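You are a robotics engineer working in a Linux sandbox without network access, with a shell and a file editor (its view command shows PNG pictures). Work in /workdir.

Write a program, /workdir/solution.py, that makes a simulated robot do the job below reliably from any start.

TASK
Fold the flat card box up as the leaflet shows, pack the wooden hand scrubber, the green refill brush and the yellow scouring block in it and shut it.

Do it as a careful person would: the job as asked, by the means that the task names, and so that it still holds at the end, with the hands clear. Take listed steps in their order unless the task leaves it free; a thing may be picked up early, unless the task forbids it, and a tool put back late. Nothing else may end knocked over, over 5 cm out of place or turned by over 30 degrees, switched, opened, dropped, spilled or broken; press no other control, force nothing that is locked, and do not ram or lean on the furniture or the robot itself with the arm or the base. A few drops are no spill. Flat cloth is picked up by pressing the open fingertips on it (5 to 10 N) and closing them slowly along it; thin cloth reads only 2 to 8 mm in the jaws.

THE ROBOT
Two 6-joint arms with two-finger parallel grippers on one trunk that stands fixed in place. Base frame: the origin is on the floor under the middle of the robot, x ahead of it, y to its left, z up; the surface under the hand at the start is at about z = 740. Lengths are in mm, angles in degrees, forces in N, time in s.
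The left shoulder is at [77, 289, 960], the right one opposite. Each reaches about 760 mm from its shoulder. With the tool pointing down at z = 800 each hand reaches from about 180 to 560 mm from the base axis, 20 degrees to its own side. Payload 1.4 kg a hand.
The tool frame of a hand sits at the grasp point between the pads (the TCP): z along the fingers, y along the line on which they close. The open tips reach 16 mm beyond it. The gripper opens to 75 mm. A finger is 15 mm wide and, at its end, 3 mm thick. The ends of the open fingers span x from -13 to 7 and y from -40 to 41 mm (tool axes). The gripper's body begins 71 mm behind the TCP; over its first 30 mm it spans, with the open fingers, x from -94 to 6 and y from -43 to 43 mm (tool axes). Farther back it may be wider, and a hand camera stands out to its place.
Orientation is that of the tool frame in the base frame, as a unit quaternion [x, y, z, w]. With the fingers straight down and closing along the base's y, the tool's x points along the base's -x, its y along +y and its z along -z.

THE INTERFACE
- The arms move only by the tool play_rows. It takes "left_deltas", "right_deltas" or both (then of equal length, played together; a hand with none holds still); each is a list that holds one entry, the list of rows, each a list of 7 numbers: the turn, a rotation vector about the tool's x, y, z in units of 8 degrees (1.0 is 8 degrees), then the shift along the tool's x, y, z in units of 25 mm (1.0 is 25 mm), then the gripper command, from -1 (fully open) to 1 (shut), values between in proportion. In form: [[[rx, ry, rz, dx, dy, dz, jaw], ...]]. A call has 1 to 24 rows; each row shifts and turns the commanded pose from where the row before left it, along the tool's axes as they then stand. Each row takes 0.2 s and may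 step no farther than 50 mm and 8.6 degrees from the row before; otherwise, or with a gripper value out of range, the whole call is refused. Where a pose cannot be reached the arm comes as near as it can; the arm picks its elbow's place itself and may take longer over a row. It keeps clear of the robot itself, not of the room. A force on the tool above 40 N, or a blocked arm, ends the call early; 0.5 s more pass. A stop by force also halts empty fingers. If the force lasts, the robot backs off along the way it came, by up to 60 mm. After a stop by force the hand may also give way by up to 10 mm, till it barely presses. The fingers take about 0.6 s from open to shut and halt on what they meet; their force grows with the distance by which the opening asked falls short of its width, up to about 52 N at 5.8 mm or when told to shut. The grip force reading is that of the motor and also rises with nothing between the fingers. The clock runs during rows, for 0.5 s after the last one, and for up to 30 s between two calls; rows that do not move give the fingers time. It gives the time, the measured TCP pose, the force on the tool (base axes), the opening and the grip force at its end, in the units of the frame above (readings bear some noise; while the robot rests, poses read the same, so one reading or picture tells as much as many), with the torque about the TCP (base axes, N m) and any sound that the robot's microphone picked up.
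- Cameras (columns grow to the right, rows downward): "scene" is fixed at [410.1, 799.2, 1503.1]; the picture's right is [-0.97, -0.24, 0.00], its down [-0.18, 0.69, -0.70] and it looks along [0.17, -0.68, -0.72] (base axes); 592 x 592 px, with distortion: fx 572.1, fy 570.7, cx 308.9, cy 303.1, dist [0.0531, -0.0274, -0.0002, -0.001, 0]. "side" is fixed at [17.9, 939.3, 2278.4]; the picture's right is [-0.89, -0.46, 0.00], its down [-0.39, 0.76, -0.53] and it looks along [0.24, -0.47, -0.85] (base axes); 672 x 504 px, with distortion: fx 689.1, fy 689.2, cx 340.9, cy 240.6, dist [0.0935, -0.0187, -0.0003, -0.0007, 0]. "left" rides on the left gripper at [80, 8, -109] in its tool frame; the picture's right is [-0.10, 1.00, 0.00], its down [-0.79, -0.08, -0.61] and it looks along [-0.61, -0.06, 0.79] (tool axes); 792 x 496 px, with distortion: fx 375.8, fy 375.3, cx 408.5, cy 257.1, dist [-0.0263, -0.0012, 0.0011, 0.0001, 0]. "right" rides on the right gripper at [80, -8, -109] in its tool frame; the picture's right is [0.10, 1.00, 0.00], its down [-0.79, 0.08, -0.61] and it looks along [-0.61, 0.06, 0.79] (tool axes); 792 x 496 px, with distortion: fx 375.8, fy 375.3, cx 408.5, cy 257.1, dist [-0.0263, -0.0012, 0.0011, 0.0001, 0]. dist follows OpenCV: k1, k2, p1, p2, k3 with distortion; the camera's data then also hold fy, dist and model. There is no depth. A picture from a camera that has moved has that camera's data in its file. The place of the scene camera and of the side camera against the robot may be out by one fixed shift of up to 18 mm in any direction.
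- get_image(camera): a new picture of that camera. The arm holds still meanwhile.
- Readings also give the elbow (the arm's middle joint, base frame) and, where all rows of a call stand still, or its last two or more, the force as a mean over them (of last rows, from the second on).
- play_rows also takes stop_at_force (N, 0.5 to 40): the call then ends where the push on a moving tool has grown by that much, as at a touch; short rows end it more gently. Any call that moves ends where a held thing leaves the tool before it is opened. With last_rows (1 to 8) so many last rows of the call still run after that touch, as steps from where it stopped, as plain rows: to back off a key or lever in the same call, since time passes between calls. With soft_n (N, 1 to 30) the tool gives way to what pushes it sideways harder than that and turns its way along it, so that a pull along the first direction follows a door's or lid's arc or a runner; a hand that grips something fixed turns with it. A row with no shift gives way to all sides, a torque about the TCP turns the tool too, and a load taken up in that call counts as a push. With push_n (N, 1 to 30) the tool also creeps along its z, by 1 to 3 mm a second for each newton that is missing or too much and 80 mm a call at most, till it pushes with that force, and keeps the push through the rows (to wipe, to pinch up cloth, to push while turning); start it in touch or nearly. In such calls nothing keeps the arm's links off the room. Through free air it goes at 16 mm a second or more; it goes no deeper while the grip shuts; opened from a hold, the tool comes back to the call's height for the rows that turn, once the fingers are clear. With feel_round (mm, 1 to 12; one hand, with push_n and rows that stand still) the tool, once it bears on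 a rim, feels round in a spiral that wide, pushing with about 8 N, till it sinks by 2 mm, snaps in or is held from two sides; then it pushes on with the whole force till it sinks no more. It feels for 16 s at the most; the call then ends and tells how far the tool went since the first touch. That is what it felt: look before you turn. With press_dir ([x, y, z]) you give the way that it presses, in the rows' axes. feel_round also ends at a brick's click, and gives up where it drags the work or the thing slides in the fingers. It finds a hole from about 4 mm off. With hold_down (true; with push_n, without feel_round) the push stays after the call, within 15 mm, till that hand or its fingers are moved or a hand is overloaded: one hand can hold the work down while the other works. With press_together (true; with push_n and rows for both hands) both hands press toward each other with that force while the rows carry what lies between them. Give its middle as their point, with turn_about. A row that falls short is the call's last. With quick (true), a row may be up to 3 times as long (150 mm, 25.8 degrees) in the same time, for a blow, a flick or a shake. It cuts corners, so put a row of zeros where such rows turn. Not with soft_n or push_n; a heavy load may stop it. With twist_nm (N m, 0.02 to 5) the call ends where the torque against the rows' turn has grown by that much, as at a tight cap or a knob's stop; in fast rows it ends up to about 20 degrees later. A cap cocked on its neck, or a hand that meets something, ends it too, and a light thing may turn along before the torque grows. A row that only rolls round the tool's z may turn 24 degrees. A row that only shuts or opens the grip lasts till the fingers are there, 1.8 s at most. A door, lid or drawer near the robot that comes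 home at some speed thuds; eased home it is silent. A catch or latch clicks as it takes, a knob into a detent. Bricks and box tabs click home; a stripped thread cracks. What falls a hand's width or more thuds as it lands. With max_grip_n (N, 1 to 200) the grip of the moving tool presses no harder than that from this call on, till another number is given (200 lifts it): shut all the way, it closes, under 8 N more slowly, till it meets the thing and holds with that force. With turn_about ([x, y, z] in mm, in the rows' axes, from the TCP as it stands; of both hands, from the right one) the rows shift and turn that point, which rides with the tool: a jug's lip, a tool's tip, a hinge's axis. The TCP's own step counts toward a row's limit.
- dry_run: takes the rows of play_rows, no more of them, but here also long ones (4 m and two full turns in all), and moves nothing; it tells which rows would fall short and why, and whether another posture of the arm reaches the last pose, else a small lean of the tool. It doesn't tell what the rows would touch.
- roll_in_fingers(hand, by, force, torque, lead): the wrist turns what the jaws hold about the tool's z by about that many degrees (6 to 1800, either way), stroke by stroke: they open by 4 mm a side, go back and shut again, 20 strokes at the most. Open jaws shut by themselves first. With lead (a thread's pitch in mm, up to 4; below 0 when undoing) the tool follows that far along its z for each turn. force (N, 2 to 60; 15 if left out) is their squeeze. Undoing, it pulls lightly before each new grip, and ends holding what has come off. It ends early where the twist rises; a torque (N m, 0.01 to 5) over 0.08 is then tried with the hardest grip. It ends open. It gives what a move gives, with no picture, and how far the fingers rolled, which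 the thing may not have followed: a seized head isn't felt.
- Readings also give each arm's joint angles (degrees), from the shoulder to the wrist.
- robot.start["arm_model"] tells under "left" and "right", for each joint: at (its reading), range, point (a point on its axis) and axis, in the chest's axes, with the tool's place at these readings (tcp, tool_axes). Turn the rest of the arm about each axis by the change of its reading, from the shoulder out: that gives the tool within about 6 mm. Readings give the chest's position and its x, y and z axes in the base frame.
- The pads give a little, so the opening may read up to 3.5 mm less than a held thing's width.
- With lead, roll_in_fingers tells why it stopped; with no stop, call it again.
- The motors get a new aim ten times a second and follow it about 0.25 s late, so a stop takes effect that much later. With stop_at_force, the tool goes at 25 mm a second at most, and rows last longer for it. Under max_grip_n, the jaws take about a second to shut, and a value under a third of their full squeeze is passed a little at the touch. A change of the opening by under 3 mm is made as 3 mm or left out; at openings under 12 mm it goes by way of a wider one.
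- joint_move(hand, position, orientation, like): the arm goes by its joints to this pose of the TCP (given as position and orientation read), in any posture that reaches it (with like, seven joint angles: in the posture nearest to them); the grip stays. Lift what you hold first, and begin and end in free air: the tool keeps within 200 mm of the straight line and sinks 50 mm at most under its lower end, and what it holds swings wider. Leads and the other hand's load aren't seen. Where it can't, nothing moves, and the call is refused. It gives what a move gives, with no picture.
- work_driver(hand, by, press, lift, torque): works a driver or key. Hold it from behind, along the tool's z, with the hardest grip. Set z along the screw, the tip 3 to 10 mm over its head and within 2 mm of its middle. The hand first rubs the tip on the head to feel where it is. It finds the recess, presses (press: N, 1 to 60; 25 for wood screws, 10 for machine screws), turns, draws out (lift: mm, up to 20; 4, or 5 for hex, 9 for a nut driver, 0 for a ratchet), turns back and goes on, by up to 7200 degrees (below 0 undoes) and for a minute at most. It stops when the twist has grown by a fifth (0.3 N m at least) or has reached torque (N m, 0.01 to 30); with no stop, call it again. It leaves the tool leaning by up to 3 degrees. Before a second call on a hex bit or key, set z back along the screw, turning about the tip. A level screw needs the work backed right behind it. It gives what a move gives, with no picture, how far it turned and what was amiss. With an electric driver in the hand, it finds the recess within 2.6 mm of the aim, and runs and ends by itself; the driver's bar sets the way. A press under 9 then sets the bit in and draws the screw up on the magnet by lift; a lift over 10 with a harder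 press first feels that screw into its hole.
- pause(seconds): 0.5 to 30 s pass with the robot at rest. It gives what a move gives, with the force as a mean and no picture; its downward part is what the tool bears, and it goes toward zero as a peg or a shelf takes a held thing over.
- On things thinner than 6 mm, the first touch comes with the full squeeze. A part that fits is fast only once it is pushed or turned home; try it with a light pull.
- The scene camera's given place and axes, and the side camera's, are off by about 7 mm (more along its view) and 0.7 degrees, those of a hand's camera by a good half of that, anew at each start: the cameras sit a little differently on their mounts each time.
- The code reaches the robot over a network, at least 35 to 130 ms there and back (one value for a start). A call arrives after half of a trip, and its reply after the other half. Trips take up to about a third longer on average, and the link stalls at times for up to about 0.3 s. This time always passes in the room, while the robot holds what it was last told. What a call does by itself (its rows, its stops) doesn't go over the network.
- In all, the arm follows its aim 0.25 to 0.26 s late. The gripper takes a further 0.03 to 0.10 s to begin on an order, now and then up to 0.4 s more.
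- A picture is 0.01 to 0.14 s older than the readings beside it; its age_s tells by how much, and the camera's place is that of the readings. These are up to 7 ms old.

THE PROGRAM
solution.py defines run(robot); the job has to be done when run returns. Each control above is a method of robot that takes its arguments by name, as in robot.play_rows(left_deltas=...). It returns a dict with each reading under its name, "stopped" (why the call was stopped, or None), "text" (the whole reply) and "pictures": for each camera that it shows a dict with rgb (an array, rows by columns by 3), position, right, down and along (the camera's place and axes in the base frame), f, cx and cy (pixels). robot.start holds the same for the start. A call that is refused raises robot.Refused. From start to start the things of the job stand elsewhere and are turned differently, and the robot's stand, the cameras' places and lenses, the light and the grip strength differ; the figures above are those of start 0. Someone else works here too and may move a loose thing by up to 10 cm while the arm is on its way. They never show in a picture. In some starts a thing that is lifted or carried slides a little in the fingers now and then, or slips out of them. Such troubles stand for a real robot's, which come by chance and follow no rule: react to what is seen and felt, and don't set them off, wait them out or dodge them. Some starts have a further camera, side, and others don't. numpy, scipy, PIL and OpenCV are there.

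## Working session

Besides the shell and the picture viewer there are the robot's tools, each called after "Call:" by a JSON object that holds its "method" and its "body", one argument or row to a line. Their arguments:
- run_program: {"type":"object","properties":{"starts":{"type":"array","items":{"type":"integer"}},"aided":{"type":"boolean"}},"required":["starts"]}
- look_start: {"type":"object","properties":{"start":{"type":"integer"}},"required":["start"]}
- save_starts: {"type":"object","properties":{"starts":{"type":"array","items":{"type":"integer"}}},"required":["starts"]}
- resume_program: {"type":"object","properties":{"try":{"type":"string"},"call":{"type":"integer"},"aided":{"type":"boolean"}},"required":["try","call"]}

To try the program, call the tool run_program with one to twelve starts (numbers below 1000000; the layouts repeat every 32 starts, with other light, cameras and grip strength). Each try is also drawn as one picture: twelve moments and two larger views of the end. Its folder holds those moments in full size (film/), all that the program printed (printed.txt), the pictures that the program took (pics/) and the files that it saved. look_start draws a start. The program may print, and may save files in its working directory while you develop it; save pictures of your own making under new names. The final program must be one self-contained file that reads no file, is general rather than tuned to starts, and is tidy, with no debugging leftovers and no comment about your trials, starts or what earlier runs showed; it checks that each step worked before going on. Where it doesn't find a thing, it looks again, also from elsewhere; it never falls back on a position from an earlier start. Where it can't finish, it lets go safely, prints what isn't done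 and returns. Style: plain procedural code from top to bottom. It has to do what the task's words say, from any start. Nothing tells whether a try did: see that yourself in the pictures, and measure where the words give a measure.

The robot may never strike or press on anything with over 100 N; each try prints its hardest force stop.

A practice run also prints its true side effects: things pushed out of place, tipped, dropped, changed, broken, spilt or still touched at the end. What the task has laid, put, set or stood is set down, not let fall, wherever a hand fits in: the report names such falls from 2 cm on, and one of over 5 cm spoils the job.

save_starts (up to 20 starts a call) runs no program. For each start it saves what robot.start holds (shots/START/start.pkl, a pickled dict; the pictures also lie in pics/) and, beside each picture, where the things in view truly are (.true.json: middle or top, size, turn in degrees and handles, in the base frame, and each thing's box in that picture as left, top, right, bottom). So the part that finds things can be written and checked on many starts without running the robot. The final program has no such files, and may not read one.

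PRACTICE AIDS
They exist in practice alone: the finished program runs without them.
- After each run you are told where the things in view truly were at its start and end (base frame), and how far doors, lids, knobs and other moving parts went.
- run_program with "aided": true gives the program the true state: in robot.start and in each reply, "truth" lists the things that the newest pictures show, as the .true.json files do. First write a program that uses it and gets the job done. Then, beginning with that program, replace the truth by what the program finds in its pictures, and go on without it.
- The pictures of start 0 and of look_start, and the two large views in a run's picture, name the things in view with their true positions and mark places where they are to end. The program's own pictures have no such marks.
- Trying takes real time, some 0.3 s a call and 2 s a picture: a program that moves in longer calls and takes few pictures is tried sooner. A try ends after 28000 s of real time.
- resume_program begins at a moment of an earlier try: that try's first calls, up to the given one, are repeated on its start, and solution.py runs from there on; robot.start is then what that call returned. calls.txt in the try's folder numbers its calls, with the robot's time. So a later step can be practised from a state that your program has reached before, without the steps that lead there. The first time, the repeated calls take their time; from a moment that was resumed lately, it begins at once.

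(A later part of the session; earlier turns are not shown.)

Call:
{"method": "run_program", "body": {
  "starts": [320,321,324,325,328,334,337,340,342,343,344,351],
  "aided": true
}}

```text
start 320: the program ran to its end; ended at 1912 s after 1091 calls; force stops 0; side effects: none; picture: runs/070_start320/film.png
truly, at the start (base frame, mm): flat card box middle [530.0, 149.0, 741.0], turned 33.0 degrees; wooden hand scrubber middle [359.0, -213.0, 754.0], turned -93.0 degrees; flat card box inside top [529.0, 150.0, 743.0], turned 33.0 degrees; green refill brush middle [443.0, -227.0, 754.0], turned 83.0 degrees; yellow scouring block middle [527.0, -235.0, 754.0], turned -100.0 degrees; flat card box left back ear middle [371.0, 168.0, 741.0], turned to 0.0 degrees (shut 90.0, open 0.0); flat card box left side middle [427.0, 81.0, 741.0], turned to 0.0 degrees (shut 90.0, open 0.0); flat card box left front ear middle [483.0, -4.0, 741.0], turned to -0.0 degrees (shut 90.0, open 0.0); flat card box left lid wing middle [325.0, 259.0, 741.0], turned to 0.0 degrees (shut 90.0, open 0.0); flat card box back wall middle [474.0, 235.0, 741.0], turned to -0.0 degrees (shut 90.0, open 0.0); grey order tray middle [443.0, -224.0, 746.0], turned -97.0 degrees; flat card box lid middle [421.0, 317.0, 741.0], turned to 0.0 degrees (shut 90.0, open 0.0); flat card box front wall middle [587.0, 62.0, 741.0], turned to -0.0 degrees (shut 90.0, open 0.0); flat card box wall top middle [603.0, 37.0, 741.0], turned to -0.0 degrees (shut 90.0, open 0.0); flat card box inner wall middle [619.0, 12.0, 741.0], turned to 0.0 degrees (shut 90.0, open 0.0); flat card box lid flap middle [370.0, 396.0, 741.0], turned to 0.0 degrees (shut 90.0, open 0.0)
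truly, at the end (base frame, mm): flat card box middle [391.0, 118.0, 741.0], turned -6.0 degrees; wooden hand scrubber middle [421.0, 95.0, 753.0], turned -4.0 degrees; flat card box inside top [391.0, 119.0, 743.0], turned -6.0 degrees; green refill brush middle [424.0, 153.0, 753.0], turned 79.0 degrees; yellow scouring block middle [350.0, 132.0, 753.0], turned -95.0 degrees; flat card box wall top middle [383.0, 45.0, 795.0], turned to 84.7 degrees (shut 90.0, open 0.0); flat card box front wall middle [383.0, 41.0, 768.0], turned to 89.5 degrees (shut 90.0, open 0.0); flat card box inner wall middle [384.0, 48.0, 769.0], turned to 94.4 degrees (shut 90.0, open 0.0); flat card box left front ear middle [317.0, 52.0, 768.0], turned to 89.6 degrees (shut 90.0, open 0.0); flat card box lid flap middle [384.0, 53.0, 766.0], turned to 84.9 degrees (shut 90.0, open 0.0); flat card box lid middle [392.0, 125.0, 791.0], turned to 94.8 degrees (shut 90.0, open 0.0); flat card box left back ear middle [332.0, 198.0, 768.0], turned to 89.5 degrees (shut 90.0, open 0.0); flat card box right front ear middle [450.0, 38.0, 768.0], turned to 89.6 degrees (shut 90.0, open 0.0); flat card box left lid wing middle [301.0, 132.0, 771.0], turned to 93.3 degrees (shut 90.0, open 0.0); flat card box left side middle [295.0, 128.0, 768.0], turned to 90.5 degrees (shut 90.0, open 0.0); flat card box back wall middle [399.0, 195.0, 768.0], turned to 87.8 degrees (shut 90.0, open 0.0)
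truly, parts that move: flat card box left back ear turns from 90 (shut) to 0 (open) degrees: 0 at the start, -49.9 to 164.7 on the way, 89.5 at the end; flat card box left side turns from 90 (shut) to 0 (open) degrees: 0 at the start, 0 to 152.7 on the way, 90.5 at the end; flat card box left front ear turns from 90 (shut) to 0 (open) degrees: -0 at the start, -50 to 165.3 on the way, 89.6 at the end; flat card box left lid wing turns from 90 (shut) to 0 (open) degrees: 0 at the start, 0 to 172 on the way, 93.3 at the end; flat card box back wall turns from 90 (shut) to 0 (open) degrees: -0 at the start, -1.4 to 90.5 on the way, 87.8 at the end; flat card box lid turns from 90 (shut) to 0 (open) degrees: 0 at the start, -0.7 to 94.9 on the way, 94.8 at the end; flat card box front wall turns from 90 (shut) to 0 (open) degrees: -0 at the start, -0 to 90.5 on the way, 89.5 at the end; flat card box wall top turns from 90 (shut) to 0 (open) degrees: -0 at the start, -0 to 98.6 on the way, 84.7 at the end

start 321: the program ran to its end; ended at 1704 s after 1023 calls; force stops 0; side effects: none; picture: runs/070_start321/film.png
truly, at the start (base frame, mm): flat card box middle [381.0, 70.0, 741.0], turned -10.0 degrees; wooden hand scrubber middle [472.0, -235.0, 754.0], turned 102.0 degrees; flat card box inside top [382.0, 71.0, 743.0], turned -10.0 degrees; green refill brush middle [388.0, -244.0, 754.0], turned -82.0 degrees; yellow scouring block middle [304.0, -259.0, 754.0], turned 95.0 degrees; flat card box left side middle [260.0, 92.0, 741.0], turned to 0.0 degrees (shut 90.0, open 0.0); flat card box left front ear middle [242.0, -9.0, 741.0], turned to -0.0 degrees (shut 90.0, open 0.0); flat card box front wall middle [363.0, -32.0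, 741.0], turned to -0.0 degrees (shut 90.0, open 0.0); grey order tray middle [388.0, -247.0, 746.0], turned 98.0 degrees; flat card box left back ear middle [279.0, 193.0, 741.0], turned to 0.0 degrees (shut 90.0, open 0.0); flat card box wall top middle [358.0, -61.0, 741.0], turned to -0.0 degrees (shut 90.0, open 0.0); flat card box inner wall middle [352.0, -90.0, 741.0], turned to 0.0 degrees (shut 90.0, open 0.0); flat card box back wall middle [400.0, 171.0, 741.0], turned to -0.0 degrees (shut 90.0, open 0.0); flat card box right side middle [503.0, 48.0, 741.0], turned to 0.0 degrees (shut 90.0, open 0.0); flat card box left lid wing middle [308.0, 291.0, 741.0], turned to 0.0 degrees (shut 90.0, open 0.0); flat card box right front ear middle [484.0, -53.0, 741.0], turned to -0.0 degrees (shut 90.0, open 0.0)
truly, at the end (base frame, mm): flat card box middle [393.0, 110.0, 741.0], turned -5.0 degrees; wooden hand scrubber middle [421.0, 87.0, 753.0], turned 175.0 degrees; flat card box inside top [393.0, 112.0, 743.0], turned -5.0 degrees; green refill brush middle [423.0, 142.0, 753.0], turned 61.0 degrees; yellow scouring block middle [353.0, 125.0, 753.0], turned 85.0 degrees; flat card box wall top middle [386.0, 37.0, 795.0], turned to 83.5 degrees (shut 90.0, open 0.0); flat card box left back ear middle [333.0, 189.0, 768.0], turned to 89.5 degrees (shut 90.0, open 0.0); flat card box front wall middle [386.0, 34.0, 768.0], turned to 89.5 degrees (shut 90.0, open 0.0); flat card box left front ear middle [320.0, 43.0, 768.0], turned to 89.6 degrees (shut 90.0, open 0.0); flat card box inner wall middle [387.0, 41.0, 769.0], turned to 95.7 degrees (shut 90.0, open 0.0); flat card box left lid wing middle [304.0, 123.0, 771.0], turned to 96.6 degrees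 (shut 90.0, open 0.0); flat card box lid flap middle [387.0, 45.0, 766.0], turned to 84.9 degrees (shut 90.0, open 0.0); flat card box lid middle [393.0, 117.0, 791.0], turned to 94.8 degrees (shut 90.0, open 0.0); flat card box left side middle [297.0, 119.0, 768.0], turned to 90.9 degrees (shut 90.0, open 0.0); flat card box back wall middle [400.0, 187.0, 768.0], turned to 87.8 degrees (shut 90.0, open 0.0); flat card box right front ear middle [453.0, 31.0, 768.0], turned to 89.6 degrees (shut 90.0, open 0.0)
truly, parts that move: flat card box left side turns from 90 (shut) to 0 (open) degrees: 0 at the start, 0 to 147.5 on the way, 90.9 at the end; flat card box left front ear turns from 90 (shut) to 0 (open) degrees: -0 at the start, -29.4 to 158.1 on the way, 89.6 at the end; flat card box front wall turns from 90 (shut) to 0 (open) degrees: -0 at the start, -0 to 90.5 on the way, 89.5 at the end; flat card box left back ear turns from 90 (shut) to 0 (open) degrees: 0 at the start, -29.3 to 162.4 on the way, 89.5 at the end; flat card box wall top turns from 90 (shut) to 0 (open) degrees: -0 at the start, -0 to 98.8 on the way, 83.5 at the end; flat card box inner wall turns from 90 (shut) to 0 (open) degrees: 0 at the start, 0 to 110.7 on the way, 95.7 at the end; flat card box back wall turns from 90 (shut) to 0 (open) degrees: -0 at the start, -1.9 to 90.5 on the way, 87.8 at the end; flat card box right side turns from 90 (shut) to 0 (open) degrees: 0 at the start, 0 to 149.8 on the way, 89.7 at the end

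start 324: the program ran to its end; ended at 1846 s after 1055 calls; force stops 0; side effects: none; picture: runs/070_start324/film.png
truly, at the start (base frame, mm): flat card box middle [416.0, 210.0, 741.0], turned -59.0 degrees; wooden hand scrubber middle [518.0, -73.0, 754.0], turned 140.0 degrees; flat card box inside top [418.0, 211.0, 743.0], turned -59.0 degrees; green refill brush middle [457.0, -132.0, 754.0], turned -44.0 degrees; yellow scouring block middle [400.0, -195.0, 754.0], turned 133.0 degrees; flat card box wall top middle [302.0, 141.0, 741.0], turned to -0.0 degrees (shut 90.0, open 0.0); flat card box inner wall middle [277.0, 126.0, 741.0], turned to -0.0 degrees (shut 90.0, open 0.0); flat card box front wall middle [328.0, 157.0, 741.0], turned to -0.0 degrees (shut 90.0, open 0.0); grey order tray middle [459.0, -134.0, 746.0], turned 136.0 degrees; flat card box right front ear middle [391.0, 52.0, 741.0], turned to -0.0 degrees (shut 90.0, open 0.0); flat card box left front ear middle [265.0, 263.0, 741.0], turned to -0.0 degrees (shut 90.0, open 0.0); flat card box right side middle [479.0, 104.0, 741.0], turned to 0.0 degrees (shut 90.0, open 0.0); flat card box left side middle [353.0, 315.0, 741.0], turned to 0.0 degrees (shut 90.0, open 0.0); flat card box back wall middle [505.0, 263.0, 741.0], turned to -0.0 degrees (shut 90.0, open 0.0); flat card box right back ear middle [567.0, 157.0, 741.0], turned to 0.0 degrees (shut 90.0, open 0.0); flat card box left back ear middle [441.0, 368.0, 741.0], turned to 0.0 degrees (shut 90.0, open 0.0)
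truly, at the end (base frame, mm): flat card box middle [386.0, 110.0, 741.0], turned -8.0 degrees; wooden hand scrubber middle [410.0, 86.0, 753.0], turned 172.0 degrees; flat card box inside top [386.0, 112.0, 743.0], turned -8.0 degrees; green refill brush middle [421.0, 146.0, 753.0], turned -2.0 degrees; yellow scouring block middle [344.0, 133.0, 753.0], turned -99.0 degrees; flat card box wall top middle [375.0, 38.0, 795.0], turned to 82.0 degrees (shut 90.0, open 0.0); flat card box left back ear middle [330.0, 193.0, 768.0], turned to 89.5 degrees (shut 90.0, open 0.0); flat card box front wall middle [375.0, 34.0, 768.0], turned to 89.5 degrees (shut 90.0, open 0.0); flat card box inner wall middle [376.0, 41.0, 769.0], turned to 97.1 degrees (shut 90.0, open 0.0); flat card box left front ear middle [309.0, 47.0, 768.0], turned to 89.6 degrees (shut 90.0, open 0.0); flat card box left lid wing middle [297.0, 128.0, 771.0], turned to 94.5 degrees (shut 90.0, open 0.0); flat card box lid flap middle [376.0, 46.0, 766.0], turned to 84.9 degrees (shut 90.0, open 0.0); flat card box left side middle [290.0, 124.0, 768.0], turned to 90.6 degrees (shut 90.0, open 0.0); flat card box lid middle [387.0, 117.0, 791.0], turned to 94.8 degrees (shut 90.0, open 0.0); flat card box back wall middle [397.0, 187.0, 768.0], turned to 87.8 degrees (shut 90.0, open 0.0); flat card box right front ear middle [441.0, 28.0, 768.0], turned to 89.6 degrees (shut 90.0, open 0.0)
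truly, parts that move: flat card box wall top turns from 90 (shut) to 0 (open) degrees: -0 at the start, -0 to 98.7 on the way, 82 at the end; flat card box inner wall turns from 90 (shut) to 0 (open) degrees: -0 at the start, -0 to 109.9 on the way, 97.1 at the end; flat card box front wall turns from 90 (shut) to 0 (open) degrees: -0 at the start, -0.1 to 90.5 on the way, 89.5 at the end; flat card box right front ear turns from 90 (shut) to 0 (open) degrees: -0 at the start, -47.4 to 163.5 on the way, 89.6 at the end; flat card box left front ear turns from 90 (shut) to 0 (open) degrees: -0 at the start, -39.9 to 160.3 on the way, 89.6 at the end; flat card box right side turns from 90 (shut) to 0 (open) degrees: 0 at the start, 0 to 152 on the way, 90.2 at the end; flat card box left side turns from 90 (shut) to 0 (open) degrees: 0 at the start, 0 to 149.8 on the way, 90.6 at the end; flat card box back wall turns from 90 (shut) to 0 (open) degrees: -0 at the start, -1.8 to 90.5 on the way, 87.8 at the end

start 325: the program ran to its end; ended at 1788 s after 1070 calls; force stops 1, the hardest at 40 N; side effects: none; picture: runs/070_start325/film.png
truly, at the start (base frame, mm): flat card box middle [459.0, 168.0, 741.0], turned -70.0 degrees; wooden hand scrubber middle [657.0, -171.0, 754.0], turned 50.0 degrees; flat card box inside top [460.0, 169.0, 743.0], turned -70.0 degrees; green refill brush middle [598.0, -110.0, 754.0], turned -134.0 degrees; yellow scouring block middle [535.0, -53.0, 754.0], turned 43.0 degrees; flat card box front wall middle [362.0, 133.0, 741.0], turned to -0.0 degrees (shut 90.0, open 0.0); flat card box wall top middle [334.0, 123.0, 741.0], turned to -0.0 degrees (shut 90.0, open 0.0); flat card box inner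 wall middle [306.0, 113.0, 741.0], turned to -0.0 degrees (shut 90.0, open 0.0); flat card box left front ear middle [321.0, 249.0, 741.0], turned to -0.0 degrees (shut 90.0, open 0.0); flat card box left side middle [417.0, 284.0, 741.0], turned to 0.0 degrees (shut 90.0, open 0.0); flat card box right front ear middle [404.0, 18.0, 741.0], turned to -0.0 degrees (shut 90.0, open 0.0); flat card box right side middle [501.0, 53.0, 741.0], turned to -0.0 degrees (shut 90.0, open 0.0); flat card box back wall middle [556.0, 203.0, 741.0], turned to -0.0 degrees (shut 90.0, open 0.0); flat card box left back ear middle [514.0, 319.0, 741.0], turned to 0.0 degrees (shut 90.0, open 0.0); flat card box right back ear middle [597.0, 87.0, 741.0], turned to 0.0 degrees (shut 90.0, open 0.0); flat card box lid middle [648.0, 237.0, 741.0], turned to 0.0 degrees (shut 90.0, open 0.0)
truly, at the end (base frame, mm): flat card box middle [391.0, 117.0, 741.0], turned -5.0 degrees; wooden hand scrubber middle [431.0, 92.0, 753.0], turned -4.0 degrees; flat card box inside top [391.0, 118.0, 743.0], turned -5.0 degrees; green refill brush middle [422.0, 146.0, 753.0], turned -107.0 degrees; yellow scouring block middle [348.0, 127.0, 753.0], turned 85.0 degrees; flat card box wall top middle [384.0, 43.0, 795.0], turned to 82.2 degrees (shut 90.0, open 0.0); flat card box left front ear middle [317.0, 49.0, 768.0], turned to 89.6 degrees (shut 90.0, open 0.0); flat card box front wall middle [384.0, 40.0, 768.0], turned to 89.5 degrees (shut 90.0, open 0.0); flat card box inner wall middle [385.0, 47.0, 769.0], turned to 96.9 degrees (shut 90.0, open 0.0); flat card box lid flap middle [385.0, 52.0, 770.0], turned to 86.5 degrees (shut 90.0, open 0.0); flat card box lid middle [391.0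, 124.0, 793.0], turned to 93.3 degrees (shut 90.0, open 0.0); flat card box left back ear middle [330.0, 196.0, 768.0], turned to 89.5 degrees (shut 90.0, open 0.0); flat card box right front ear middle [451.0, 38.0, 768.0], turned to 89.6 degrees (shut 90.0, open 0.0); flat card box back wall middle [397.0, 194.0, 768.0], turned to 87.7 degrees (shut 90.0, open 0.0); flat card box left lid wing middle [301.0, 129.0, 773.0], turned to 94.7 degrees (shut 90.0, open 0.0); flat card box left side middle [295.0, 125.0, 768.0], turned to 90.4 degrees (shut 90.0, open 0.0)
truly, parts that move: flat card box front wall turns from 90 (shut) to 0 (open) degrees: -0 at the start, -0.4 to 90.5 on the way, 89.5 at the end; flat card box wall top turns from 90 (shut) to 0 (open) degrees: -0 at the start, -0 to 97.8 on the way, 82.2 at the end; flat card box inner wall turns from 90 (shut) to 0 (open) degrees: -0 at the start, -0 to 103.9 on the way, 96.9 at the end; flat card box left front ear turns from 90 (shut) to 0 (open) degrees: -0 at the start, -31.4 to 159.6 on the way, 89.6 at the end; flat card box left side turns from 90 (shut) to 0 (open) degrees: 0 at the start, 0 to 147.8 on the way, 90.4 at the end; flat card box right front ear turns from 90 (shut) to 0 (open) degrees: -0 at the start, -44.9 to 169.3 on the way, 89.6 at the end; flat card box right side turns from 90 (shut) to 0 (open) degrees: -0 at the start, -0 to 151.3 on the way, 89.4 at the end; flat card box back wall turns from 90 (shut) to 0 (open) degrees: -0 at the start, -1.1 to 90.5 on the way, 87.7 at the end

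start 328: the program ran to its end; ended at 2102 s after 1171 calls; force stops 1, the hardest at 40 N; side effects: none; picture: runs/070_start328/film.png
truly, at the start (base frame, mm): flat card box middle [412.0, 329.0, 741.0], turned -138.0 degrees; wooden hand scrubber middle [524.0, -156.0, 754.0], turned 63.0 degrees; flat card box inside top [413.0, 327.0, 743.0], turned -138.0 degrees; green refill brush middle [453.0, -110.0, 754.0], turned -121.0 degrees; yellow scouring block middle [378.0, -69.0, 754.0], turned 56.0 degrees; flat card box right side middle [320.0, 246.0, 741.0], turned to 0.0 degrees (shut 90.0, open 0.0); flat card box right back ear middle [389.0, 170.0, 741.0], turned to 0.0 degrees (shut 90.0, open 0.0); flat card box back wall middle [481.0, 252.0, 741.0], turned to -0.0 degrees (shut 90.0, open 0.0); flat card box right front ear middle [252.0, 322.0, 741.0], turned to -0.0 degrees (shut 90.0, open 0.0); flat card box front wall middle [342.0, 405.0, 741.0], turned to -0.0 degrees (shut 90.0, open 0.0); flat card box wall top middle [322.0, 427.0, 741.0], turned to -0.0 degrees (shut 90.0, open 0.0); flat card box right lid wing middle [466.0, 102.0, 741.0], turned to 0.0 degrees (shut 90.0, open 0.0); flat card box lid middle [547.0, 180.0, 741.0], turned to 0.0 degrees (shut 90.0, open 0.0); flat card box inner wall middle [303.0, 449.0, 741.0], turned to 0.0 degrees (shut 90.0, open 0.0); flat card box left side middle [503.0, 411.0, 741.0], turned to 0.0 degrees (shut 90.0, open 0.0); flat card box left back ear middle [572.0, 335.0, 741.0], turned to 0.0 degrees (shut 90.0, open 0.0)
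truly, at the end (base frame, mm): flat card box middle [404.0, 109.0, 741.0], turned -7.0 degrees; wooden hand scrubber middle [430.0, 84.0, 753.0], turned -7.0 degrees; flat card box inside top [404.0, 111.0, 743.0], turned -7.0 degrees; green refill brush middle [433.0, 143.0, 753.0], turned -44.0 degrees; yellow scouring block middle [365.0, 129.0, 753.0], turned 83.0 degrees; flat card box wall top middle [394.0, 36.0, 795.0], turned to 83.0 degrees (shut 90.0, open 0.0); flat card box left front ear middle [328.0, 45.0, 768.0], turned to 89.6 degrees (shut 90.0, open 0.0); flat card box front wall middle [394.0, 33.0, 768.0], turned to 89.5 degrees (shut 90.0, open 0.0); flat card box inner wall middle [395.0, 40.0, 769.0], turned to 96.1 degrees (shut 90.0, open 0.0); flat card box lid flap middle [395.0, 45.0, 766.0], turned to 84.9 degrees (shut 90.0, open 0.0); flat card box left back ear middle [347.0, 191.0, 768.0], turned to 89.5 degrees (shut 90.0, open 0.0); flat card box lid middle [405.0, 116.0, 791.0], turned to 94.8 degrees (shut 90.0, open 0.0); flat card box back wall middle [414.0, 186.0, 768.0], turned to 87.8 degrees (shut 90.0, open 0.0); flat card box right front ear middle [461.0, 28.0, 768.0], turned to 89.6 degrees (shut 90.0, open 0.0); flat card box left lid wing middle [315.0, 126.0, 771.0], turned to 94.3 degrees (shut 90.0, open 0.0); flat card box left side middle [308.0, 122.0, 768.0], turned to 90.2 degrees (shut 90.0, open 0.0)
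truly, parts that move: flat card box right side turns from 90 (shut) to 0 (open) degrees: 0 at the start, 0 to 150.2 on the way, 89.7 at the end; flat card box right back ear turns from 90 (shut) to 0 (open) degrees: 0 at the start, -40.8 to 158.9 on the way, 89.7 at the end; flat card box back wall turns from 90 (shut) to 0 (open) degrees: -0 at the start, -1.3 to 90.5 on the way, 87.8 at the end; flat card box right front ear turns from 90 (shut) to 0 (open) degrees: -0 at the start, -40.8 to 160.6 on the way, 89.6 at the end; flat card box front wall turns from 90 (shut) to 0 (open) degrees: -0 at the start, -0 to 90.5 on the way, 89.5 at the end; flat card box wall top turns from 90 (shut) to 0 (open) degrees: -0 at the start, -0 to 98.7 on the way, 83 at the end; flat card box right lid wing turns from 90 (shut) to 0 (open) degrees: 0 at the start, 0 to 170.8 on the way, 95.8 at the end; flat card box lid turns from 90 (shut) to 0 (open) degrees: 0 at the start, -0.7 to 94.8 on the way, 94.8 at the end

start 334: the program ran to its end; ended at 1744 s after 1052 calls; force stops 0; side effects: none; picture: runs/070_start334/film.png
truly, at the start (base frame, mm): flat card box middle [431.0, 197.0, 741.0], turned 25.0 degrees; wooden hand scrubber middle [429.0, -173.0, 754.0], turned -68.0 degrees; flat card box inside top [430.0, 198.0, 743.0], turned 25.0 degrees; green refill brush middle [511.0, -150.0, 754.0], turned 108.0 degrees; yellow scouring block middle [591.0, -121.0, 754.0], turned -75.0 degrees; flat card box left side middle [319.0, 144.0, 741.0], turned to -0.0 degrees (shut 90.0, open 0.0); flat card box left front ear middle [363.0, 51.0, 741.0], turned to -0.0 degrees (shut 90.0, open 0.0); grey order tray middle [510.0, -147.0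, 746.0], turned -72.0 degrees; flat card box left back ear middle [276.0, 237.0, 741.0], turned to 0.0 degrees (shut 90.0, open 0.0); flat card box inner wall middle [500.0, 50.0, 741.0], turned to 0.0 degrees (shut 90.0, open 0.0); flat card box front wall middle [475.0, 103.0, 741.0], turned to -0.0 degrees (shut 90.0, open 0.0); flat card box wall top middle [488.0, 77.0, 741.0], turned to -0.0 degrees (shut 90.0, open 0.0); flat card box back wall middle [386.0, 290.0, 741.0], turned to -0.0 degrees (shut 90.0, open 0.0); flat card box left lid wing middle [242.0, 334.0, 741.0], turned to 0.0 degrees (shut 90.0, open 0.0); flat card box lid middle [345.0, 379.0, 741.0], turned to -0.0 degrees (shut 90.0, open 0.0); flat card box right side middle [542.0, 250.0, 741.0], turned to -0.0 degrees (shut 90.0, open 0.0)
truly, at the end (base frame, mm): flat card box middle [389.0, 109.0, 741.0], turned -7.0 degrees; wooden hand scrubber middle [412.0, 81.0, 753.0], turned -6.0 degrees; flat card box inside top [389.0, 110.0, 743.0], turned -7.0 degrees; green refill brush middle [421.0, 143.0, 753.0], turned 162.0 degrees; yellow scouring block middle [351.0, 123.0, 753.0], turned -98.0 degrees; flat card box wall top middle [381.0, 36.0, 795.0], turned to 82.1 degrees (shut 90.0, open 0.0); flat card box left back ear middle [331.0, 190.0, 768.0], turned to 89.5 degrees (shut 90.0, open 0.0); flat card box left lid wing middle [299.0, 124.0, 771.0], turned to 90.8 degrees (shut 90.0, open 0.0); flat card box lid middle [390.0, 116.0, 791.0], turned to 94.9 degrees (shut 90.0, open 0.0); flat card box inner wall middle [381.0, 40.0, 769.0], turned to 97.1 degrees (shut 90.0, open 0.0); flat card box front wall middle [380.0, 32.0, 768.0], turned to 89.5 degrees (shut 90.0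, open 0.0); flat card box left side middle [294.0, 120.0, 768.0], turned to 90.4 degrees (shut 90.0, open 0.0); flat card box left front ear middle [314.0, 44.0, 768.0], turned to 89.6 degrees (shut 90.0, open 0.0); flat card box lid flap middle [382.0, 44.0, 766.0], turned to 84.9 degrees (shut 90.0, open 0.0); flat card box back wall middle [398.0, 186.0, 768.0], turned to 87.8 degrees (shut 90.0, open 0.0); flat card box right front ear middle [447.0, 28.0, 768.0], turned to 89.6 degrees (shut 90.0, open 0.0)
truly, parts that move: flat card box left side turns from 90 (shut) to 0 (open) degrees: -0 at the start, -0 to 154.4 on the way, 90.4 at the end; flat card box left front ear turns from 90 (shut) to 0 (open) degrees: -0 at the start, -56.2 to 161.8 on the way, 89.6 at the end; flat card box left back ear turns from 90 (shut) to 0 (open) degrees: 0 at the start, -56.2 to 161.5 on the way, 89.5 at the end; flat card box inner wall turns from 90 (shut) to 0 (open) degrees: 0 at the start, -1.5 to 108.8 on the way, 97.1 at the end; flat card box front wall turns from 90 (shut) to 0 (open) degrees: -0 at the start, -0 to 90.5 on the way, 89.5 at the end; flat card box wall top turns from 90 (shut) to 0 (open) degrees: -0 at the start, -0 to 98.9 on the way, 82.1 at the end; flat card box back wall turns from 90 (shut) to 0 (open) degrees: -0 at the start, -1 to 90.5 on the way, 87.8 at the end; flat card box left lid wing turns from 90 (shut) to 0 (open) degrees: 0 at the start, 0 to 167 on the way, 90.8 at the end

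start 337: the program ran to its end; ended at 1885 s after 1014 calls; force stops 0; side effects: none; picture: runs/070_start337/film.png
truly, at the start (base frame, mm): flat card box middle [447.0, 260.0, 741.0], turned -84.0 degrees; wooden hand scrubber middle [618.0, 11.0, 754.0], turned 100.0 degrees; flat card box inside top [449.0, 260.0, 743.0], turned -84.0 degrees; green refill brush middle [533.0, 6.0, 754.0], turned -84.0 degrees; yellow scouring block middle [449.0, -6.0, 754.0], turned 93.0 degrees; flat card box inner wall middle [285.0, 244.0, 741.0], turned to -0.0 degrees (shut 90.0, open 0.0); flat card box wall top middle [314.0, 247.0, 741.0], turned to -0.0 degrees (shut 90.0, open 0.0); flat card box front wall middle [344.0, 250.0, 741.0], turned to -0.0 degrees (shut 90.0, open 0.0); flat card box left front ear middle [333.0, 372.0, 741.0], turned to -0.0 degrees (shut 90.0, open 0.0); flat card box right front ear middle [357.0, 127.0, 741.0], turned to -0.0 degrees (shut 90.0, open 0.0); flat card box left side middle [435.0, 382.0, 741.0], turned to 0.0 degrees (shut 90.0, open 0.0); flat card box right side middle [459.0, 137.0, 741.0], turned to 0.0 degrees (shut 90.0, open 0.0); flat card box back wall middle [550.0, 270.0, 741.0], turned to -0.0 degrees (shut 90.0, open 0.0); flat card box left back ear middle [537.0, 392.0, 741.0], turned to 0.0 degrees (shut 90.0, open 0.0); flat card box right back ear middle [561.0, 148.0, 741.0], turned to 0.0 degrees (shut 90.0, open 0.0); grey order tray middle [534.0, 3.0, 746.0], turned 96.0 degrees
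truly, at the end (base frame, mm): flat card box middle [357.0, 149.0, 741.0], turned 0.0 degrees; wooden hand scrubber middle [618.0, 11.0, 754.0], turned 100.0 degrees; flat card box inside top [357.0, 150.0, 743.0], turned 0.0 degrees; green refill brush middle [533.0, 6.0, 754.0], turned -84.0 degrees; yellow scouring block middle [449.0, -6.0, 754.0], turned 93.0 degrees; flat card box lid flap middle [358.0, 409.0, 859.0], turned to 0.4 degrees (shut 90.0, open 0.0); flat card box wall top middle [356.0, 75.0, 795.0], turned to 80.6 degrees (shut 90.0, open 0.0); flat card box inner wall middle [356.0, 79.0, 770.0], turned to 98.5 degrees (shut 90.0, open 0.0); flat card box left lid wing middle [266.0, 323.0, 827.0], turned to 92.2 degrees (shut 90.0, open 0.0); flat card box front wall middle [356.0, 72.0, 768.0], turned to 89.5 degrees (shut 90.0, open 0.0); flat card box right front ear middle [423.0, 75.0, 768.0], turned to 89.6 degrees (shut 90.0, open 0.0); flat card box left front ear middle [289.0, 76.0, 768.0], turned to 89.6 degrees (shut 90.0, open 0.0); flat card box lid middle [357.0, 331.0, 809.0], turned to -0.6 degrees (shut 90.0, open 0.0); flat card box right side middle [453.0, 148.0, 768.0], turned to 89.8 degrees (shut 90.0, open 0.0); flat card box left side middle [260.0, 149.0, 768.0], turned to 90.4 degrees (shut 90.0, open 0.0); flat card box right back ear middle [424.0, 223.0, 768.0], turned to 86.7 degrees (shut 90.0, open 0.0)
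truly, parts that move: flat card box inner wall turns from 90 (shut) to 0 (open) degrees: -0 at the start, -0 to 111.3 on the way, 98.5 at the end; flat card box wall top turns from 90 (shut) to 0 (open) degrees: -0 at the start, -0 to 98.7 on the way, 80.6 at the end; flat card box front wall turns from 90 (shut) to 0 (open) degrees: -0 at the start, -0 to 90.5 on the way, 89.5 at the end; flat card box left front ear turns from 90 (shut) to 0 (open) degrees: -0 at the start, -32.8 to 167.6 on the way, 89.6 at the end; flat card box right front ear turns from 90 (shut) to 0 (open) degrees: -0 at the start, -39.7 to 162.3 on the way, 89.6 at the end; flat card box left side turns from 90 (shut) to 0 (open) degrees: 0 at the start, 0 to 148.2 on the way, 90.4 at the end; flat card box right side turns from 90 (shut) to 0 (open) degrees: 0 at the start, 0 to 149.9 on the way, 89.8 at the end; flat card box back wall turns from 90 (shut) to 0 (open) degrees: -0 at the start, -1.7 to 90.5 on the way, 32.9 at the end

start 340: the program ran to its end; ended at 1784 s after 1055 calls; force stops 0; side effects: none; picture: runs/070_start340/film.png
truly, at the start (base frame, mm): flat card box middle [424.0, 79.0, 741.0], turned 26.0 degrees; wooden hand scrubber middle [305.0, -216.0, 754.0], turned -101.0 degrees; flat card box inside top [424.0, 81.0, 743.0], turned 26.0 degrees; green refill brush middle [386.0, -241.0, 754.0], turned 75.0 degrees; yellow scouring block middle [469.0, -260.0, 754.0], turned -108.0 degrees; flat card box left back ear middle [269.0, 118.0, 741.0], turned to 0.0 degrees (shut 90.0, open 0.0); grey order tray middle [387.0, -238.0, 746.0], turned -105.0 degrees; flat card box left side middle [313.0, 26.0, 741.0], turned to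 0.0 degrees (shut 90.0, open 0.0); flat card box back wall middle [380.0, 172.0, 741.0], turned to -0.0 degrees (shut 90.0, open 0.0); flat card box left lid wing middle [235.0, 215.0, 741.0], turned to 0.0 degrees (shut 90.0, open 0.0); flat card box lid middle [337.0, 260.0, 741.0], turned to 0.0 degrees (shut 90.0, open 0.0); flat card box left front ear middle [358.0, -67.0, 741.0], turned to -0.0 degrees (shut 90.0, open 0.0); flat card box front wall middle [469.0, -14.0, 741.0], turned to -0.0 degrees (shut 90.0, open 0.0); flat card box right back ear middle [491.0, 225.0, 741.0], turned to 0.0 degrees (shut 90.0, open 0.0); flat card box right side middle [535.0, 132.0, 741.0], turned to 0.0 degrees (shut 90.0, open 0.0); flat card box wall top middle [482.0, -41.0, 741.0], turned to -0.0 degrees (shut 90.0, open 0.0)
truly, at the end (base frame, mm): flat card box middle [395.0, 118.0, 741.0], turned -6.0 degrees; wooden hand scrubber middle [426.0, 92.0, 753.0], turned 175.0 degrees; flat card box inside top [395.0, 119.0, 743.0], turned -6.0 degrees; green refill brush middle [425.0, 151.0, 753.0], turned 172.0 degrees; yellow scouring block middle [354.0, 129.0, 753.0], turned -96.0 degrees; flat card box wall top middle [387.0, 44.0, 795.0], turned to 84.6 degrees (shut 90.0, open 0.0); flat card box left front ear middle [321.0, 51.0, 768.0], turned to 89.6 degrees (shut 90.0, open 0.0); flat card box front wall middle [387.0, 41.0, 768.0], turned to 89.5 degrees (shut 90.0, open 0.0); flat card box inner wall middle [388.0, 48.0, 769.0], turned to 94.6 degrees (shut 90.0, open 0.0); flat card box lid flap middle [388.0, 53.0, 767.0], turned to 85.3 degrees (shut 90.0, open 0.0); flat card box lid middle [395.0, 125.0, 792.0], turned to 94.5 degrees (shut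 90.0, open 0.0); flat card box left back ear middle [335.0, 197.0, 768.0], turned to 89.5 degrees (shut 90.0, open 0.0); flat card box right front ear middle [454.0, 38.0, 768.0], turned to 89.6 degrees (shut 90.0, open 0.0); flat card box back wall middle [402.0, 195.0, 768.0], turned to 87.8 degrees (shut 90.0, open 0.0); flat card box left lid wing middle [305.0, 131.0, 771.0], turned to 94.6 degrees (shut 90.0, open 0.0); flat card box left side middle [299.0, 127.0, 768.0], turned to 90.3 degrees (shut 90.0, open 0.0)
truly, parts that move: flat card box left back ear turns from 90 (shut) to 0 (open) degrees: 0 at the start, -35.8 to 156.1 on the way, 89.5 at the end; flat card box left side turns from 90 (shut) to 0 (open) degrees: 0 at the start, 0 to 148.8 on the way, 90.3 at the end; flat card box back wall turns from 90 (shut) to 0 (open) degrees: -0 at the start, -1 to 90.5 on the way, 87.8 at the end; flat card box left lid wing turns from 90 (shut) to 0 (open) degrees: 0 at the start, 0 to 172 on the way, 94.6 at the end; flat card box lid turns from 90 (shut) to 0 (open) degrees: 0 at the start, -0.6 to 94.5 on the way, 94.5 at the end; flat card box left front ear turns from 90 (shut) to 0 (open) degrees: -0 at the start, -35.8 to 161.3 on the way, 89.6 at the end; flat card box front wall turns from 90 (shut) to 0 (open) degrees: -0 at the start, -0 to 90.5 on the way, 89.5 at the end; flat card box right back ear turns from 90 (shut) to 0 (open) degrees: 0 at the start, -54 to 163.9 on the way, 89.5 at the end

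start 342: the program ran to its end; ended at 1687 s after 986 calls; force stops 0; side effects: none; picture: runs/070_start342/film.png
truly, at the start (base frame, mm): flat card box middle [384.0, 117.0, 741.0], turned -15.0 degrees; wooden hand scrubber middle [403.0, -165.0, 754.0], turned -83.0 degrees; flat card box inside top [384.0, 118.0, 743.0], turned -15.0 degrees; green refill brush middle [489.0, -163.0, 754.0], turned 93.0 degrees; yellow scouring block middle [573.0, -155.0, 754.0], turned -90.0 degrees; flat card box back wall middle [411.0, 216.0, 741.0], turned to -0.0 degrees (shut 90.0, open 0.0); flat card box left side middle [265.0, 149.0, 741.0], turned to 0.0 degrees (shut 90.0, open 0.0); flat card box left back ear middle [292.0, 247.0, 741.0], turned to 0.0 degrees (shut 90.0, open 0.0); flat card box front wall middle [357.0, 17.0, 741.0], turned to -0.0 degrees (shut 90.0, open 0.0); flat card box right side middle [503.0, 85.0, 741.0], turned to 0.0 degrees (shut 90.0, open 0.0); flat card box left front ear middle [239.0, 49.0, 741.0], turned to -0.0 degrees (shut 90.0, open 0.0); flat card box lid middle [436.0, 311.0, 741.0], turned to 0.0 degrees (shut 90.0, open 0.0); flat card box right back ear middle [529.0, 184.0, 741.0], turned to 0.0 degrees (shut 90.0, open 0.0); flat card box wall top middle [349.0, -12.0, 741.0], turned to -0.0 degrees (shut 90.0, open 0.0); flat card box left lid wing middle [329.0, 343.0, 741.0], turned to 0.0 degrees (shut 90.0, open 0.0); flat card box inner wall middle [342.0, -40.0, 741.0], turned to 0.0 degrees (shut 90.0, open 0.0)
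truly, at the end (base frame, mm): flat card box middle [378.0, 93.0, 741.0], turned -8.0 degrees; wooden hand scrubber middle [404.0, 69.0, 753.0], turned -7.0 degrees; flat card box inside top [378.0, 94.0, 743.0], turned -8.0 degrees; green refill brush middle [414.0, 130.0, 753.0], turned 177.0 degrees; flat card box wall top middle [367.0, 20.0, 795.0], turned to 83.2 degrees (shut 90.0, open 0.0); flat card box lid middle [379.0, 99.0, 791.0], turned to 94.9 degrees (shut 90.0, open 0.0); flat card box inner wall middle [368.0, 24.0, 769.0], turned to 96.0 degrees (shut 90.0, open 0.0); flat card box front wall middle [367.0, 17.0, 768.0], turned to 89.5 degrees (shut 90.0, open 0.0); flat card box lid flap middle [369.0, 28.0, 766.0], turned to 84.9 degrees (shut 90.0, open 0.0); flat card box left front ear middle [301.0, 30.0, 768.0], turned to 89.6 degrees (shut 90.0, open 0.0); flat card box right front ear middle [433.0, 10.0, 767.0], turned to 89.6 degrees (shut 90.0, open 0.0); flat card box left back ear middle [323.0, 175.0, 768.0], turned to 89.5 degrees (shut 90.0, open 0.0); flat card box left lid wing middle [288.0, 111.0, 771.0], turned to 90.8 degrees (shut 90.0, open 0.0); flat card box left side middle [283.0, 107.0, 768.0], turned to 90.5 degrees (shut 90.0, open 0.0); flat card box right lid wing middle [469.0, 84.0, 771.0], turned to 93.2 degrees (shut 90.0, open 0.0); flat card box back wall middle [389.0, 169.0, 768.0], turned to 87.8 degrees (shut 90.0, open 0.0)
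truly, parts that move: flat card box back wall turns from 90 (shut) to 0 (open) degrees: -0 at the start, -1.2 to 90.5 on the way, 87.8 at the end; flat card box left side turns from 90 (shut) to 0 (open) degrees: 0 at the start, 0 to 145.3 on the way, 90.5 at the end; flat card box left back ear turns from 90 (shut) to 0 (open) degrees: 0 at the start, -24.2 to 165.3 on the way, 89.5 at the end; flat card box front wall turns from 90 (shut) to 0 (open) degrees: -0 at the start, -2 to 91.2 on the way, 89.5 at the end; flat card box right side turns from 90 (shut) to 0 (open) degrees: 0 at the start, 0 to 157.3 on the way, 91.3 at the end; flat card box left front ear turns from 90 (shut) to 0 (open) degrees: -0 at the start, -24.2 to 152.6 on the way, 89.6 at the end; flat card box lid turns from 90 (shut) to 0 (open) degrees: 0 at the start, -0.4 to 94.9 on the way, 94.9 at the end; flat card box right back ear turns from 90 (shut) to 0 (open) degrees: 0 at the start, -66.2 to 168.6 on the way, 89.5 at the end

start 343: the program ran to its end; ended at 1675 s after 980 calls; force stops 0; side effects: none; picture: runs/070_start343/film.png
truly, at the start (base frame, mm): flat card box middle [474.0, 178.0, 741.0], turned -13.0 degrees; wooden hand scrubber middle [616.0, -153.0, 754.0], turned 120.0 degrees; flat card box inside top [475.0, 179.0, 743.0], turned -13.0 degrees; green refill brush middle [539.0, -187.0, 754.0], turned -64.0 degrees; yellow scouring block middle [464.0, -227.0, 754.0], turned 113.0 degrees; flat card box left front ear middle [331.0, 106.0, 741.0], turned to -0.0 degrees (shut 90.0, open 0.0); flat card box left side middle [355.0, 206.0, 741.0], turned to 0.0 degrees (shut 90.0, open 0.0); flat card box front wall middle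 [451.0, 77.0, 741.0], turned to -0.0 degrees (shut 90.0, open 0.0); flat card box wall top middle [444.0, 48.0, 741.0], turned to -0.0 degrees (shut 90.0, open 0.0); grey order tray middle [540.0, -190.0, 746.0], turned 116.0 degrees; flat card box inner wall middle [437.0, 19.0, 741.0], turned to 0.0 degrees (shut 90.0, open 0.0); flat card box left back ear middle [378.0, 306.0, 741.0], turned to 0.0 degrees (shut 90.0, open 0.0); flat card box back wall middle [498.0, 278.0, 741.0], turned to -0.0 degrees (shut 90.0, open 0.0); flat card box right front ear middle [571.0, 49.0, 741.0], turned to -0.0 degrees (shut 90.0, open 0.0); flat card box right side middle [594.0, 149.0, 741.0], turned to 0.0 degrees (shut 90.0, open 0.0); flat card box left lid wing middle [412.0, 402.0, 741.0], turned to 0.0 degrees (shut 90.0, open 0.0)
truly, at the end (base frame, mm): flat card box middle [395.0, 97.0, 741.0], turned -6.0 degrees; wooden hand scrubber middle [425.0, 71.0, 753.0], turned 178.0 degrees; flat card box inside top [395.0, 98.0, 743.0], turned -6.0 degrees; green refill brush middle [426.0, 128.0, 753.0], turned -98.0 degrees; yellow scouring block middle [354.0, 109.0, 753.0], turned -96.0 degrees; flat card box wall top middle [388.0, 24.0, 795.0], turned to 84.5 degrees (shut 90.0, open 0.0); flat card box left front ear middle [321.0, 30.0, 768.0], turned to 89.6 degrees (shut 90.0, open 0.0); flat card box front wall middle [388.0, 20.0, 768.0], turned to 89.5 degrees (shut 90.0, open 0.0); flat card box inner wall middle [388.0, 27.0, 769.0], turned to 94.7 degrees (shut 90.0, open 0.0); flat card box lid flap middle [389.0, 32.0, 766.0], turned to 84.9 degrees (shut 90.0, open 0.0); flat card box left back ear middle [336.0, 176.0, 768.0], turned to 89.5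 degrees (shut 90.0, open 0.0); flat card box lid middle [396.0, 104.0, 791.0], turned to 94.8 degrees (shut 90.0, open 0.0); flat card box left lid wing middle [305.0, 110.0, 771.0], turned to 93.4 degrees (shut 90.0, open 0.0); flat card box left side middle [299.0, 106.0, 768.0], turned to 90.7 degrees (shut 90.0, open 0.0); flat card box right front ear middle [455.0, 17.0, 768.0], turned to 89.6 degrees (shut 90.0, open 0.0); flat card box back wall middle [403.0, 174.0, 768.0], turned to 87.8 degrees (shut 90.0, open 0.0)
truly, parts that move: flat card box left front ear turns from 90 (shut) to 0 (open) degrees: -0 at the start, -33.1 to 155.9 on the way, 89.6 at the end; flat card box left side turns from 90 (shut) to 0 (open) degrees: 0 at the start, 0 to 148.4 on the way, 90.7 at the end; flat card box front wall turns from 90 (shut) to 0 (open) degrees: -0 at the start, -0 to 90.8 on the way, 89.5 at the end; flat card box wall top turns from 90 (shut) to 0 (open) degrees: -0 at the start, -0 to 98.9 on the way, 84.5 at the end; flat card box inner wall turns from 90 (shut) to 0 (open) degrees: 0 at the start, -1.5 to 107 on the way, 94.7 at the end; flat card box left back ear turns from 90 (shut) to 0 (open) degrees: 0 at the start, -33 to 161 on the way, 89.5 at the end; flat card box back wall turns from 90 (shut) to 0 (open) degrees: -0 at the start, -1.2 to 90.5 on the way, 87.8 at the end; flat card box right front ear turns from 90 (shut) to 0 (open) degrees: -0 at the start, -38.3 to 159.1 on the way, 89.6 at the end

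start 344: the program ran to its end; ended at 2711 s after 1517 calls; force stops 0; side effects: none; picture: runs/070_start344/film.png
truly, at the start (base frame, mm): flat card box middle [391.0, 246.0, 741.0], turned -77.0 degrees; wooden hand scrubber middle [596.0, -163.0, 754.0], turned 81.0 degrees; flat card box inside top [393.0, 246.0, 743.0], turned -77.0 degrees; green refill brush middle [514.0, -141.0, 754.0], turned -103.0 degrees; yellow scouring block middle [430.0, -124.0, 754.0], turned 74.0 degrees; flat card box front wall middle [291.0, 222.0, 741.0], turned to -0.0 degrees (shut 90.0, open 0.0); flat card box wall top middle [262.0, 215.0, 741.0], turned to -0.0 degrees (shut 90.0, open 0.0); flat card box right front ear middle [320.0, 102.0, 741.0], turned to -0.0 degrees (shut 90.0, open 0.0); flat card box right side middle [420.0, 126.0, 741.0], turned to 0.0 degrees (shut 90.0, open 0.0); flat card box inner wall middle [233.0, 208.0, 741.0], turned to -0.0 degrees (shut 90.0, open 0.0); flat card box left front ear middle [263.0, 342.0, 741.0], turned to -0.0 degrees (shut 90.0, open 0.0); flat card box back wall middle [492.0, 270.0, 741.0], turned to -0.0 degrees (shut 90.0, open 0.0); flat card box left side middle [363.0, 366.0, 741.0], turned to 0.0 degrees (shut 90.0, open 0.0); flat card box right back ear middle [519.0, 150.0, 741.0], turned to 0.0 degrees (shut 90.0, open 0.0); flat card box left back ear middle [463.0, 389.0, 741.0], turned to 0.0 degrees (shut 90.0, open 0.0); flat card box lid middle [587.0, 292.0, 741.0], turned to 0.0 degrees (shut 90.0, open 0.0)
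truly, at the end (base frame, mm): flat card box middle [401.0, 120.0, 741.0], turned -7.0 degrees; wooden hand scrubber middle [601.0, -159.0, 754.0], turned 81.0 degrees; flat card box inside top [402.0, 122.0, 743.0], turned -7.0 degrees; green refill brush middle [434.0, 152.0, 753.0], turned -58.0 degrees; yellow scouring block middle [361.0, 137.0, 753.0], turned 84.0 degrees; flat card box lid flap middle [425.0, 322.0, 908.0], turned to 47.0 degrees (shut 90.0, open 0.0); flat card box left lid wing middle [328.0, 279.0, 846.0], turned to 90.1 degrees (shut 90.0, open 0.0); flat card box lid middle [421.0, 282.0, 830.0], turned to 13.6 degrees (shut 90.0, open 0.0); flat card box wall top middle [393.0, 47.0, 795.0], turned to 85.0 degrees (shut 90.0, open 0.0); flat card box right lid wing middle [509.0, 257.0, 846.0], turned to 94.7 degrees (shut 90.0, open 0.0); flat card box left front ear middle [326.0, 55.0, 768.0], turned to 89.6 degrees (shut 90.0, open 0.0); flat card box inner wall middle [393.0, 51.0, 769.0], turned to 94.2 degrees (shut 90.0, open 0.0); flat card box front wall middle [392.0, 44.0, 768.0], turned to 89.5 degrees (shut 90.0, open 0.0); flat card box left side middle [306.0, 132.0, 768.0], turned to 90.3 degrees (shut 90.0, open 0.0); flat card box left back ear middle [344.0, 203.0, 768.0], turned to 86.6 degrees (shut 90.0, open 0.0); flat card box back wall middle [413.0, 217.0, 758.0], turned to 38.1 degrees (shut 90.0, open 0.0)
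truly, parts that move: flat card box front wall turns from 90 (shut) to 0 (open) degrees: -0 at the start, -0 to 90.5 on the way, 89.5 at the end; flat card box wall top turns from 90 (shut) to 0 (open) degrees: -0 at the start, -0 to 98.7 on the way, 85 at the end; flat card box right front ear turns from 90 (shut) to 0 (open) degrees: -0 at the start, -39.3 to 160.4 on the way, 89.6 at the end; flat card box right side turns from 90 (shut) to 0 (open) degrees: 0 at the start, 0 to 149.5 on the way, 90 at the end; flat card box inner wall turns from 90 (shut) to 0 (open) degrees: -0 at the start, -0 to 106.2 on the way, 94.2 at the end; flat card box left front ear turns from 90 (shut) to 0 (open) degrees: -0 at the start, -31.9 to 160.8 on the way, 89.6 at the end; flat card box back wall turns from 90 (shut) to 0 (open) degrees: -0 at the start, -1 to 90.5 on the way, 38.1 at the end; flat card box left side turns from 90 (shut) to 0 (open) degrees: 0 at the start, 0 to 148 on the way, 90.3 at the end

start 351: the program ran to its end; ended at 1814 s after 1043 calls; force stops 0; side effects: none; picture: runs/070_start351/film.png
truly, at the start (base frame, mm): flat card box middle [425.0, 184.0, 741.0], turned -54.0 degrees; wooden hand scrubber middle [617.0, -130.0, 754.0], turned 99.0 degrees; flat card box inside top [427.0, 185.0, 743.0], turned -54.0 degrees; green refill brush middle [532.0, -136.0, 754.0], turned -85.0 degrees; yellow scouring block middle [448.0, -147.0, 754.0], turned 92.0 degrees; flat card box wall top middle [317.0, 106.0, 741.0], turned to -0.0 degrees (shut 90.0, open 0.0); flat card box front wall middle [342.0, 123.0, 741.0], turned to -0.0 degrees (shut 90.0, open 0.0); flat card box inner wall middle [294.0, 89.0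, 741.0], turned to -0.0 degrees (shut 90.0, open 0.0); flat card box left front ear middle [270.0, 224.0, 741.0], turned to -0.0 degrees (shut 90.0, open 0.0); flat card box right front ear middle [414.0, 24.0, 741.0], turned to -0.0 degrees (shut 90.0, open 0.0); flat card box left side middle [353.0, 284.0, 741.0], turned to 0.0 degrees (shut 90.0, open 0.0); flat card box right side middle [498.0, 84.0, 741.0], turned to 0.0 degrees (shut 90.0, open 0.0); flat card box back wall middle [509.0, 244.0, 741.0], turned to -0.0 degrees (shut 90.0, open 0.0); flat card box left back ear middle [437.0, 344.0, 741.0], turned to 0.0 degrees (shut 90.0, open 0.0); flat card box right back ear middle [581.0, 144.0, 741.0], turned to 0.0 degrees (shut 90.0, open 0.0); flat card box lid middle [589.0, 302.0, 741.0], turned to 0.0 degrees (shut 90.0, open 0.0)
truly, at the end (base frame, mm): flat card box middle [407.0, 108.0, 741.0], turned -7.0 degrees; wooden hand scrubber middle [437.0, 85.0, 753.0], turned 175.0 degrees; flat card box inside top [407.0, 109.0, 743.0], turned -7.0 degrees; green refill brush middle [438.0, 143.0, 753.0], turned -55.0 degrees; yellow scouring block middle [366.0, 125.0, 753.0], turned 83.0 degrees; flat card box wall top middle [398.0, 35.0, 795.0], turned to 83.0 degrees (shut 90.0, open 0.0); flat card box front wall middle [398.0, 31.0, 768.0], turned to 89.5 degrees (shut 90.0, open 0.0); flat card box inner wall middle [399.0, 38.0, 769.0], turned to 96.2 degrees (shut 90.0, open 0.0); flat card box lid flap middle [399.0, 43.0, 766.0], turned to 85.2 degrees (shut 90.0, open 0.0); flat card box left front ear middle [332.0, 42.0, 768.0], turned to 89.6 degrees (shut 90.0, open 0.0); flat card box lid middle [408.0, 115.0, 791.0], turned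 to 94.6 degrees (shut 90.0, open 0.0); flat card box left back ear middle [349.0, 188.0, 768.0], turned to 89.5 degrees (shut 90.0, open 0.0); flat card box right front ear middle [465.0, 27.0, 768.0], turned to 89.6 degrees (shut 90.0, open 0.0); flat card box left lid wing middle [318.0, 123.0, 771.0], turned to 96.4 degrees (shut 90.0, open 0.0); flat card box left side middle [311.0, 119.0, 768.0], turned to 90.2 degrees (shut 90.0, open 0.0); flat card box back wall middle [416.0, 185.0, 768.0], turned to 87.8 degrees (shut 90.0, open 0.0)
truly, parts that move: flat card box wall top turns from 90 (shut) to 0 (open) degrees: -0 at the start, -0 to 97.9 on the way, 83 at the end; flat card box front wall turns from 90 (shut) to 0 (open) degrees: -0 at the start, -0 to 90.5 on the way, 89.5 at the end; flat card box inner wall turns from 90 (shut) to 0 (open) degrees: -0 at the start, -0 to 109 on the way, 96.2 at the end; flat card box left front ear turns from 90 (shut) to 0 (open) degrees: -0 at the start, -30 to 156.7 on the way, 89.6 at the end; flat card box right front ear turns from 90 (shut) to 0 (open) degrees: -0 at the start, -33.9 to 163.6 on the way, 89.6 at the end; flat card box left side turns from 90 (shut) to 0 (open) degrees: 0 at the start, 0 to 147.6 on the way, 90.2 at the end; flat card box right side turns from 90 (shut) to 0 (open) degrees: 0 at the start, 0 to 148.5 on the way, 89.7 at the end; flat card box back wall turns from 90 (shut) to 0 (open) degrees: -0 at the start, -0.7 to 90.5 on the way, 87.8 at the end
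```

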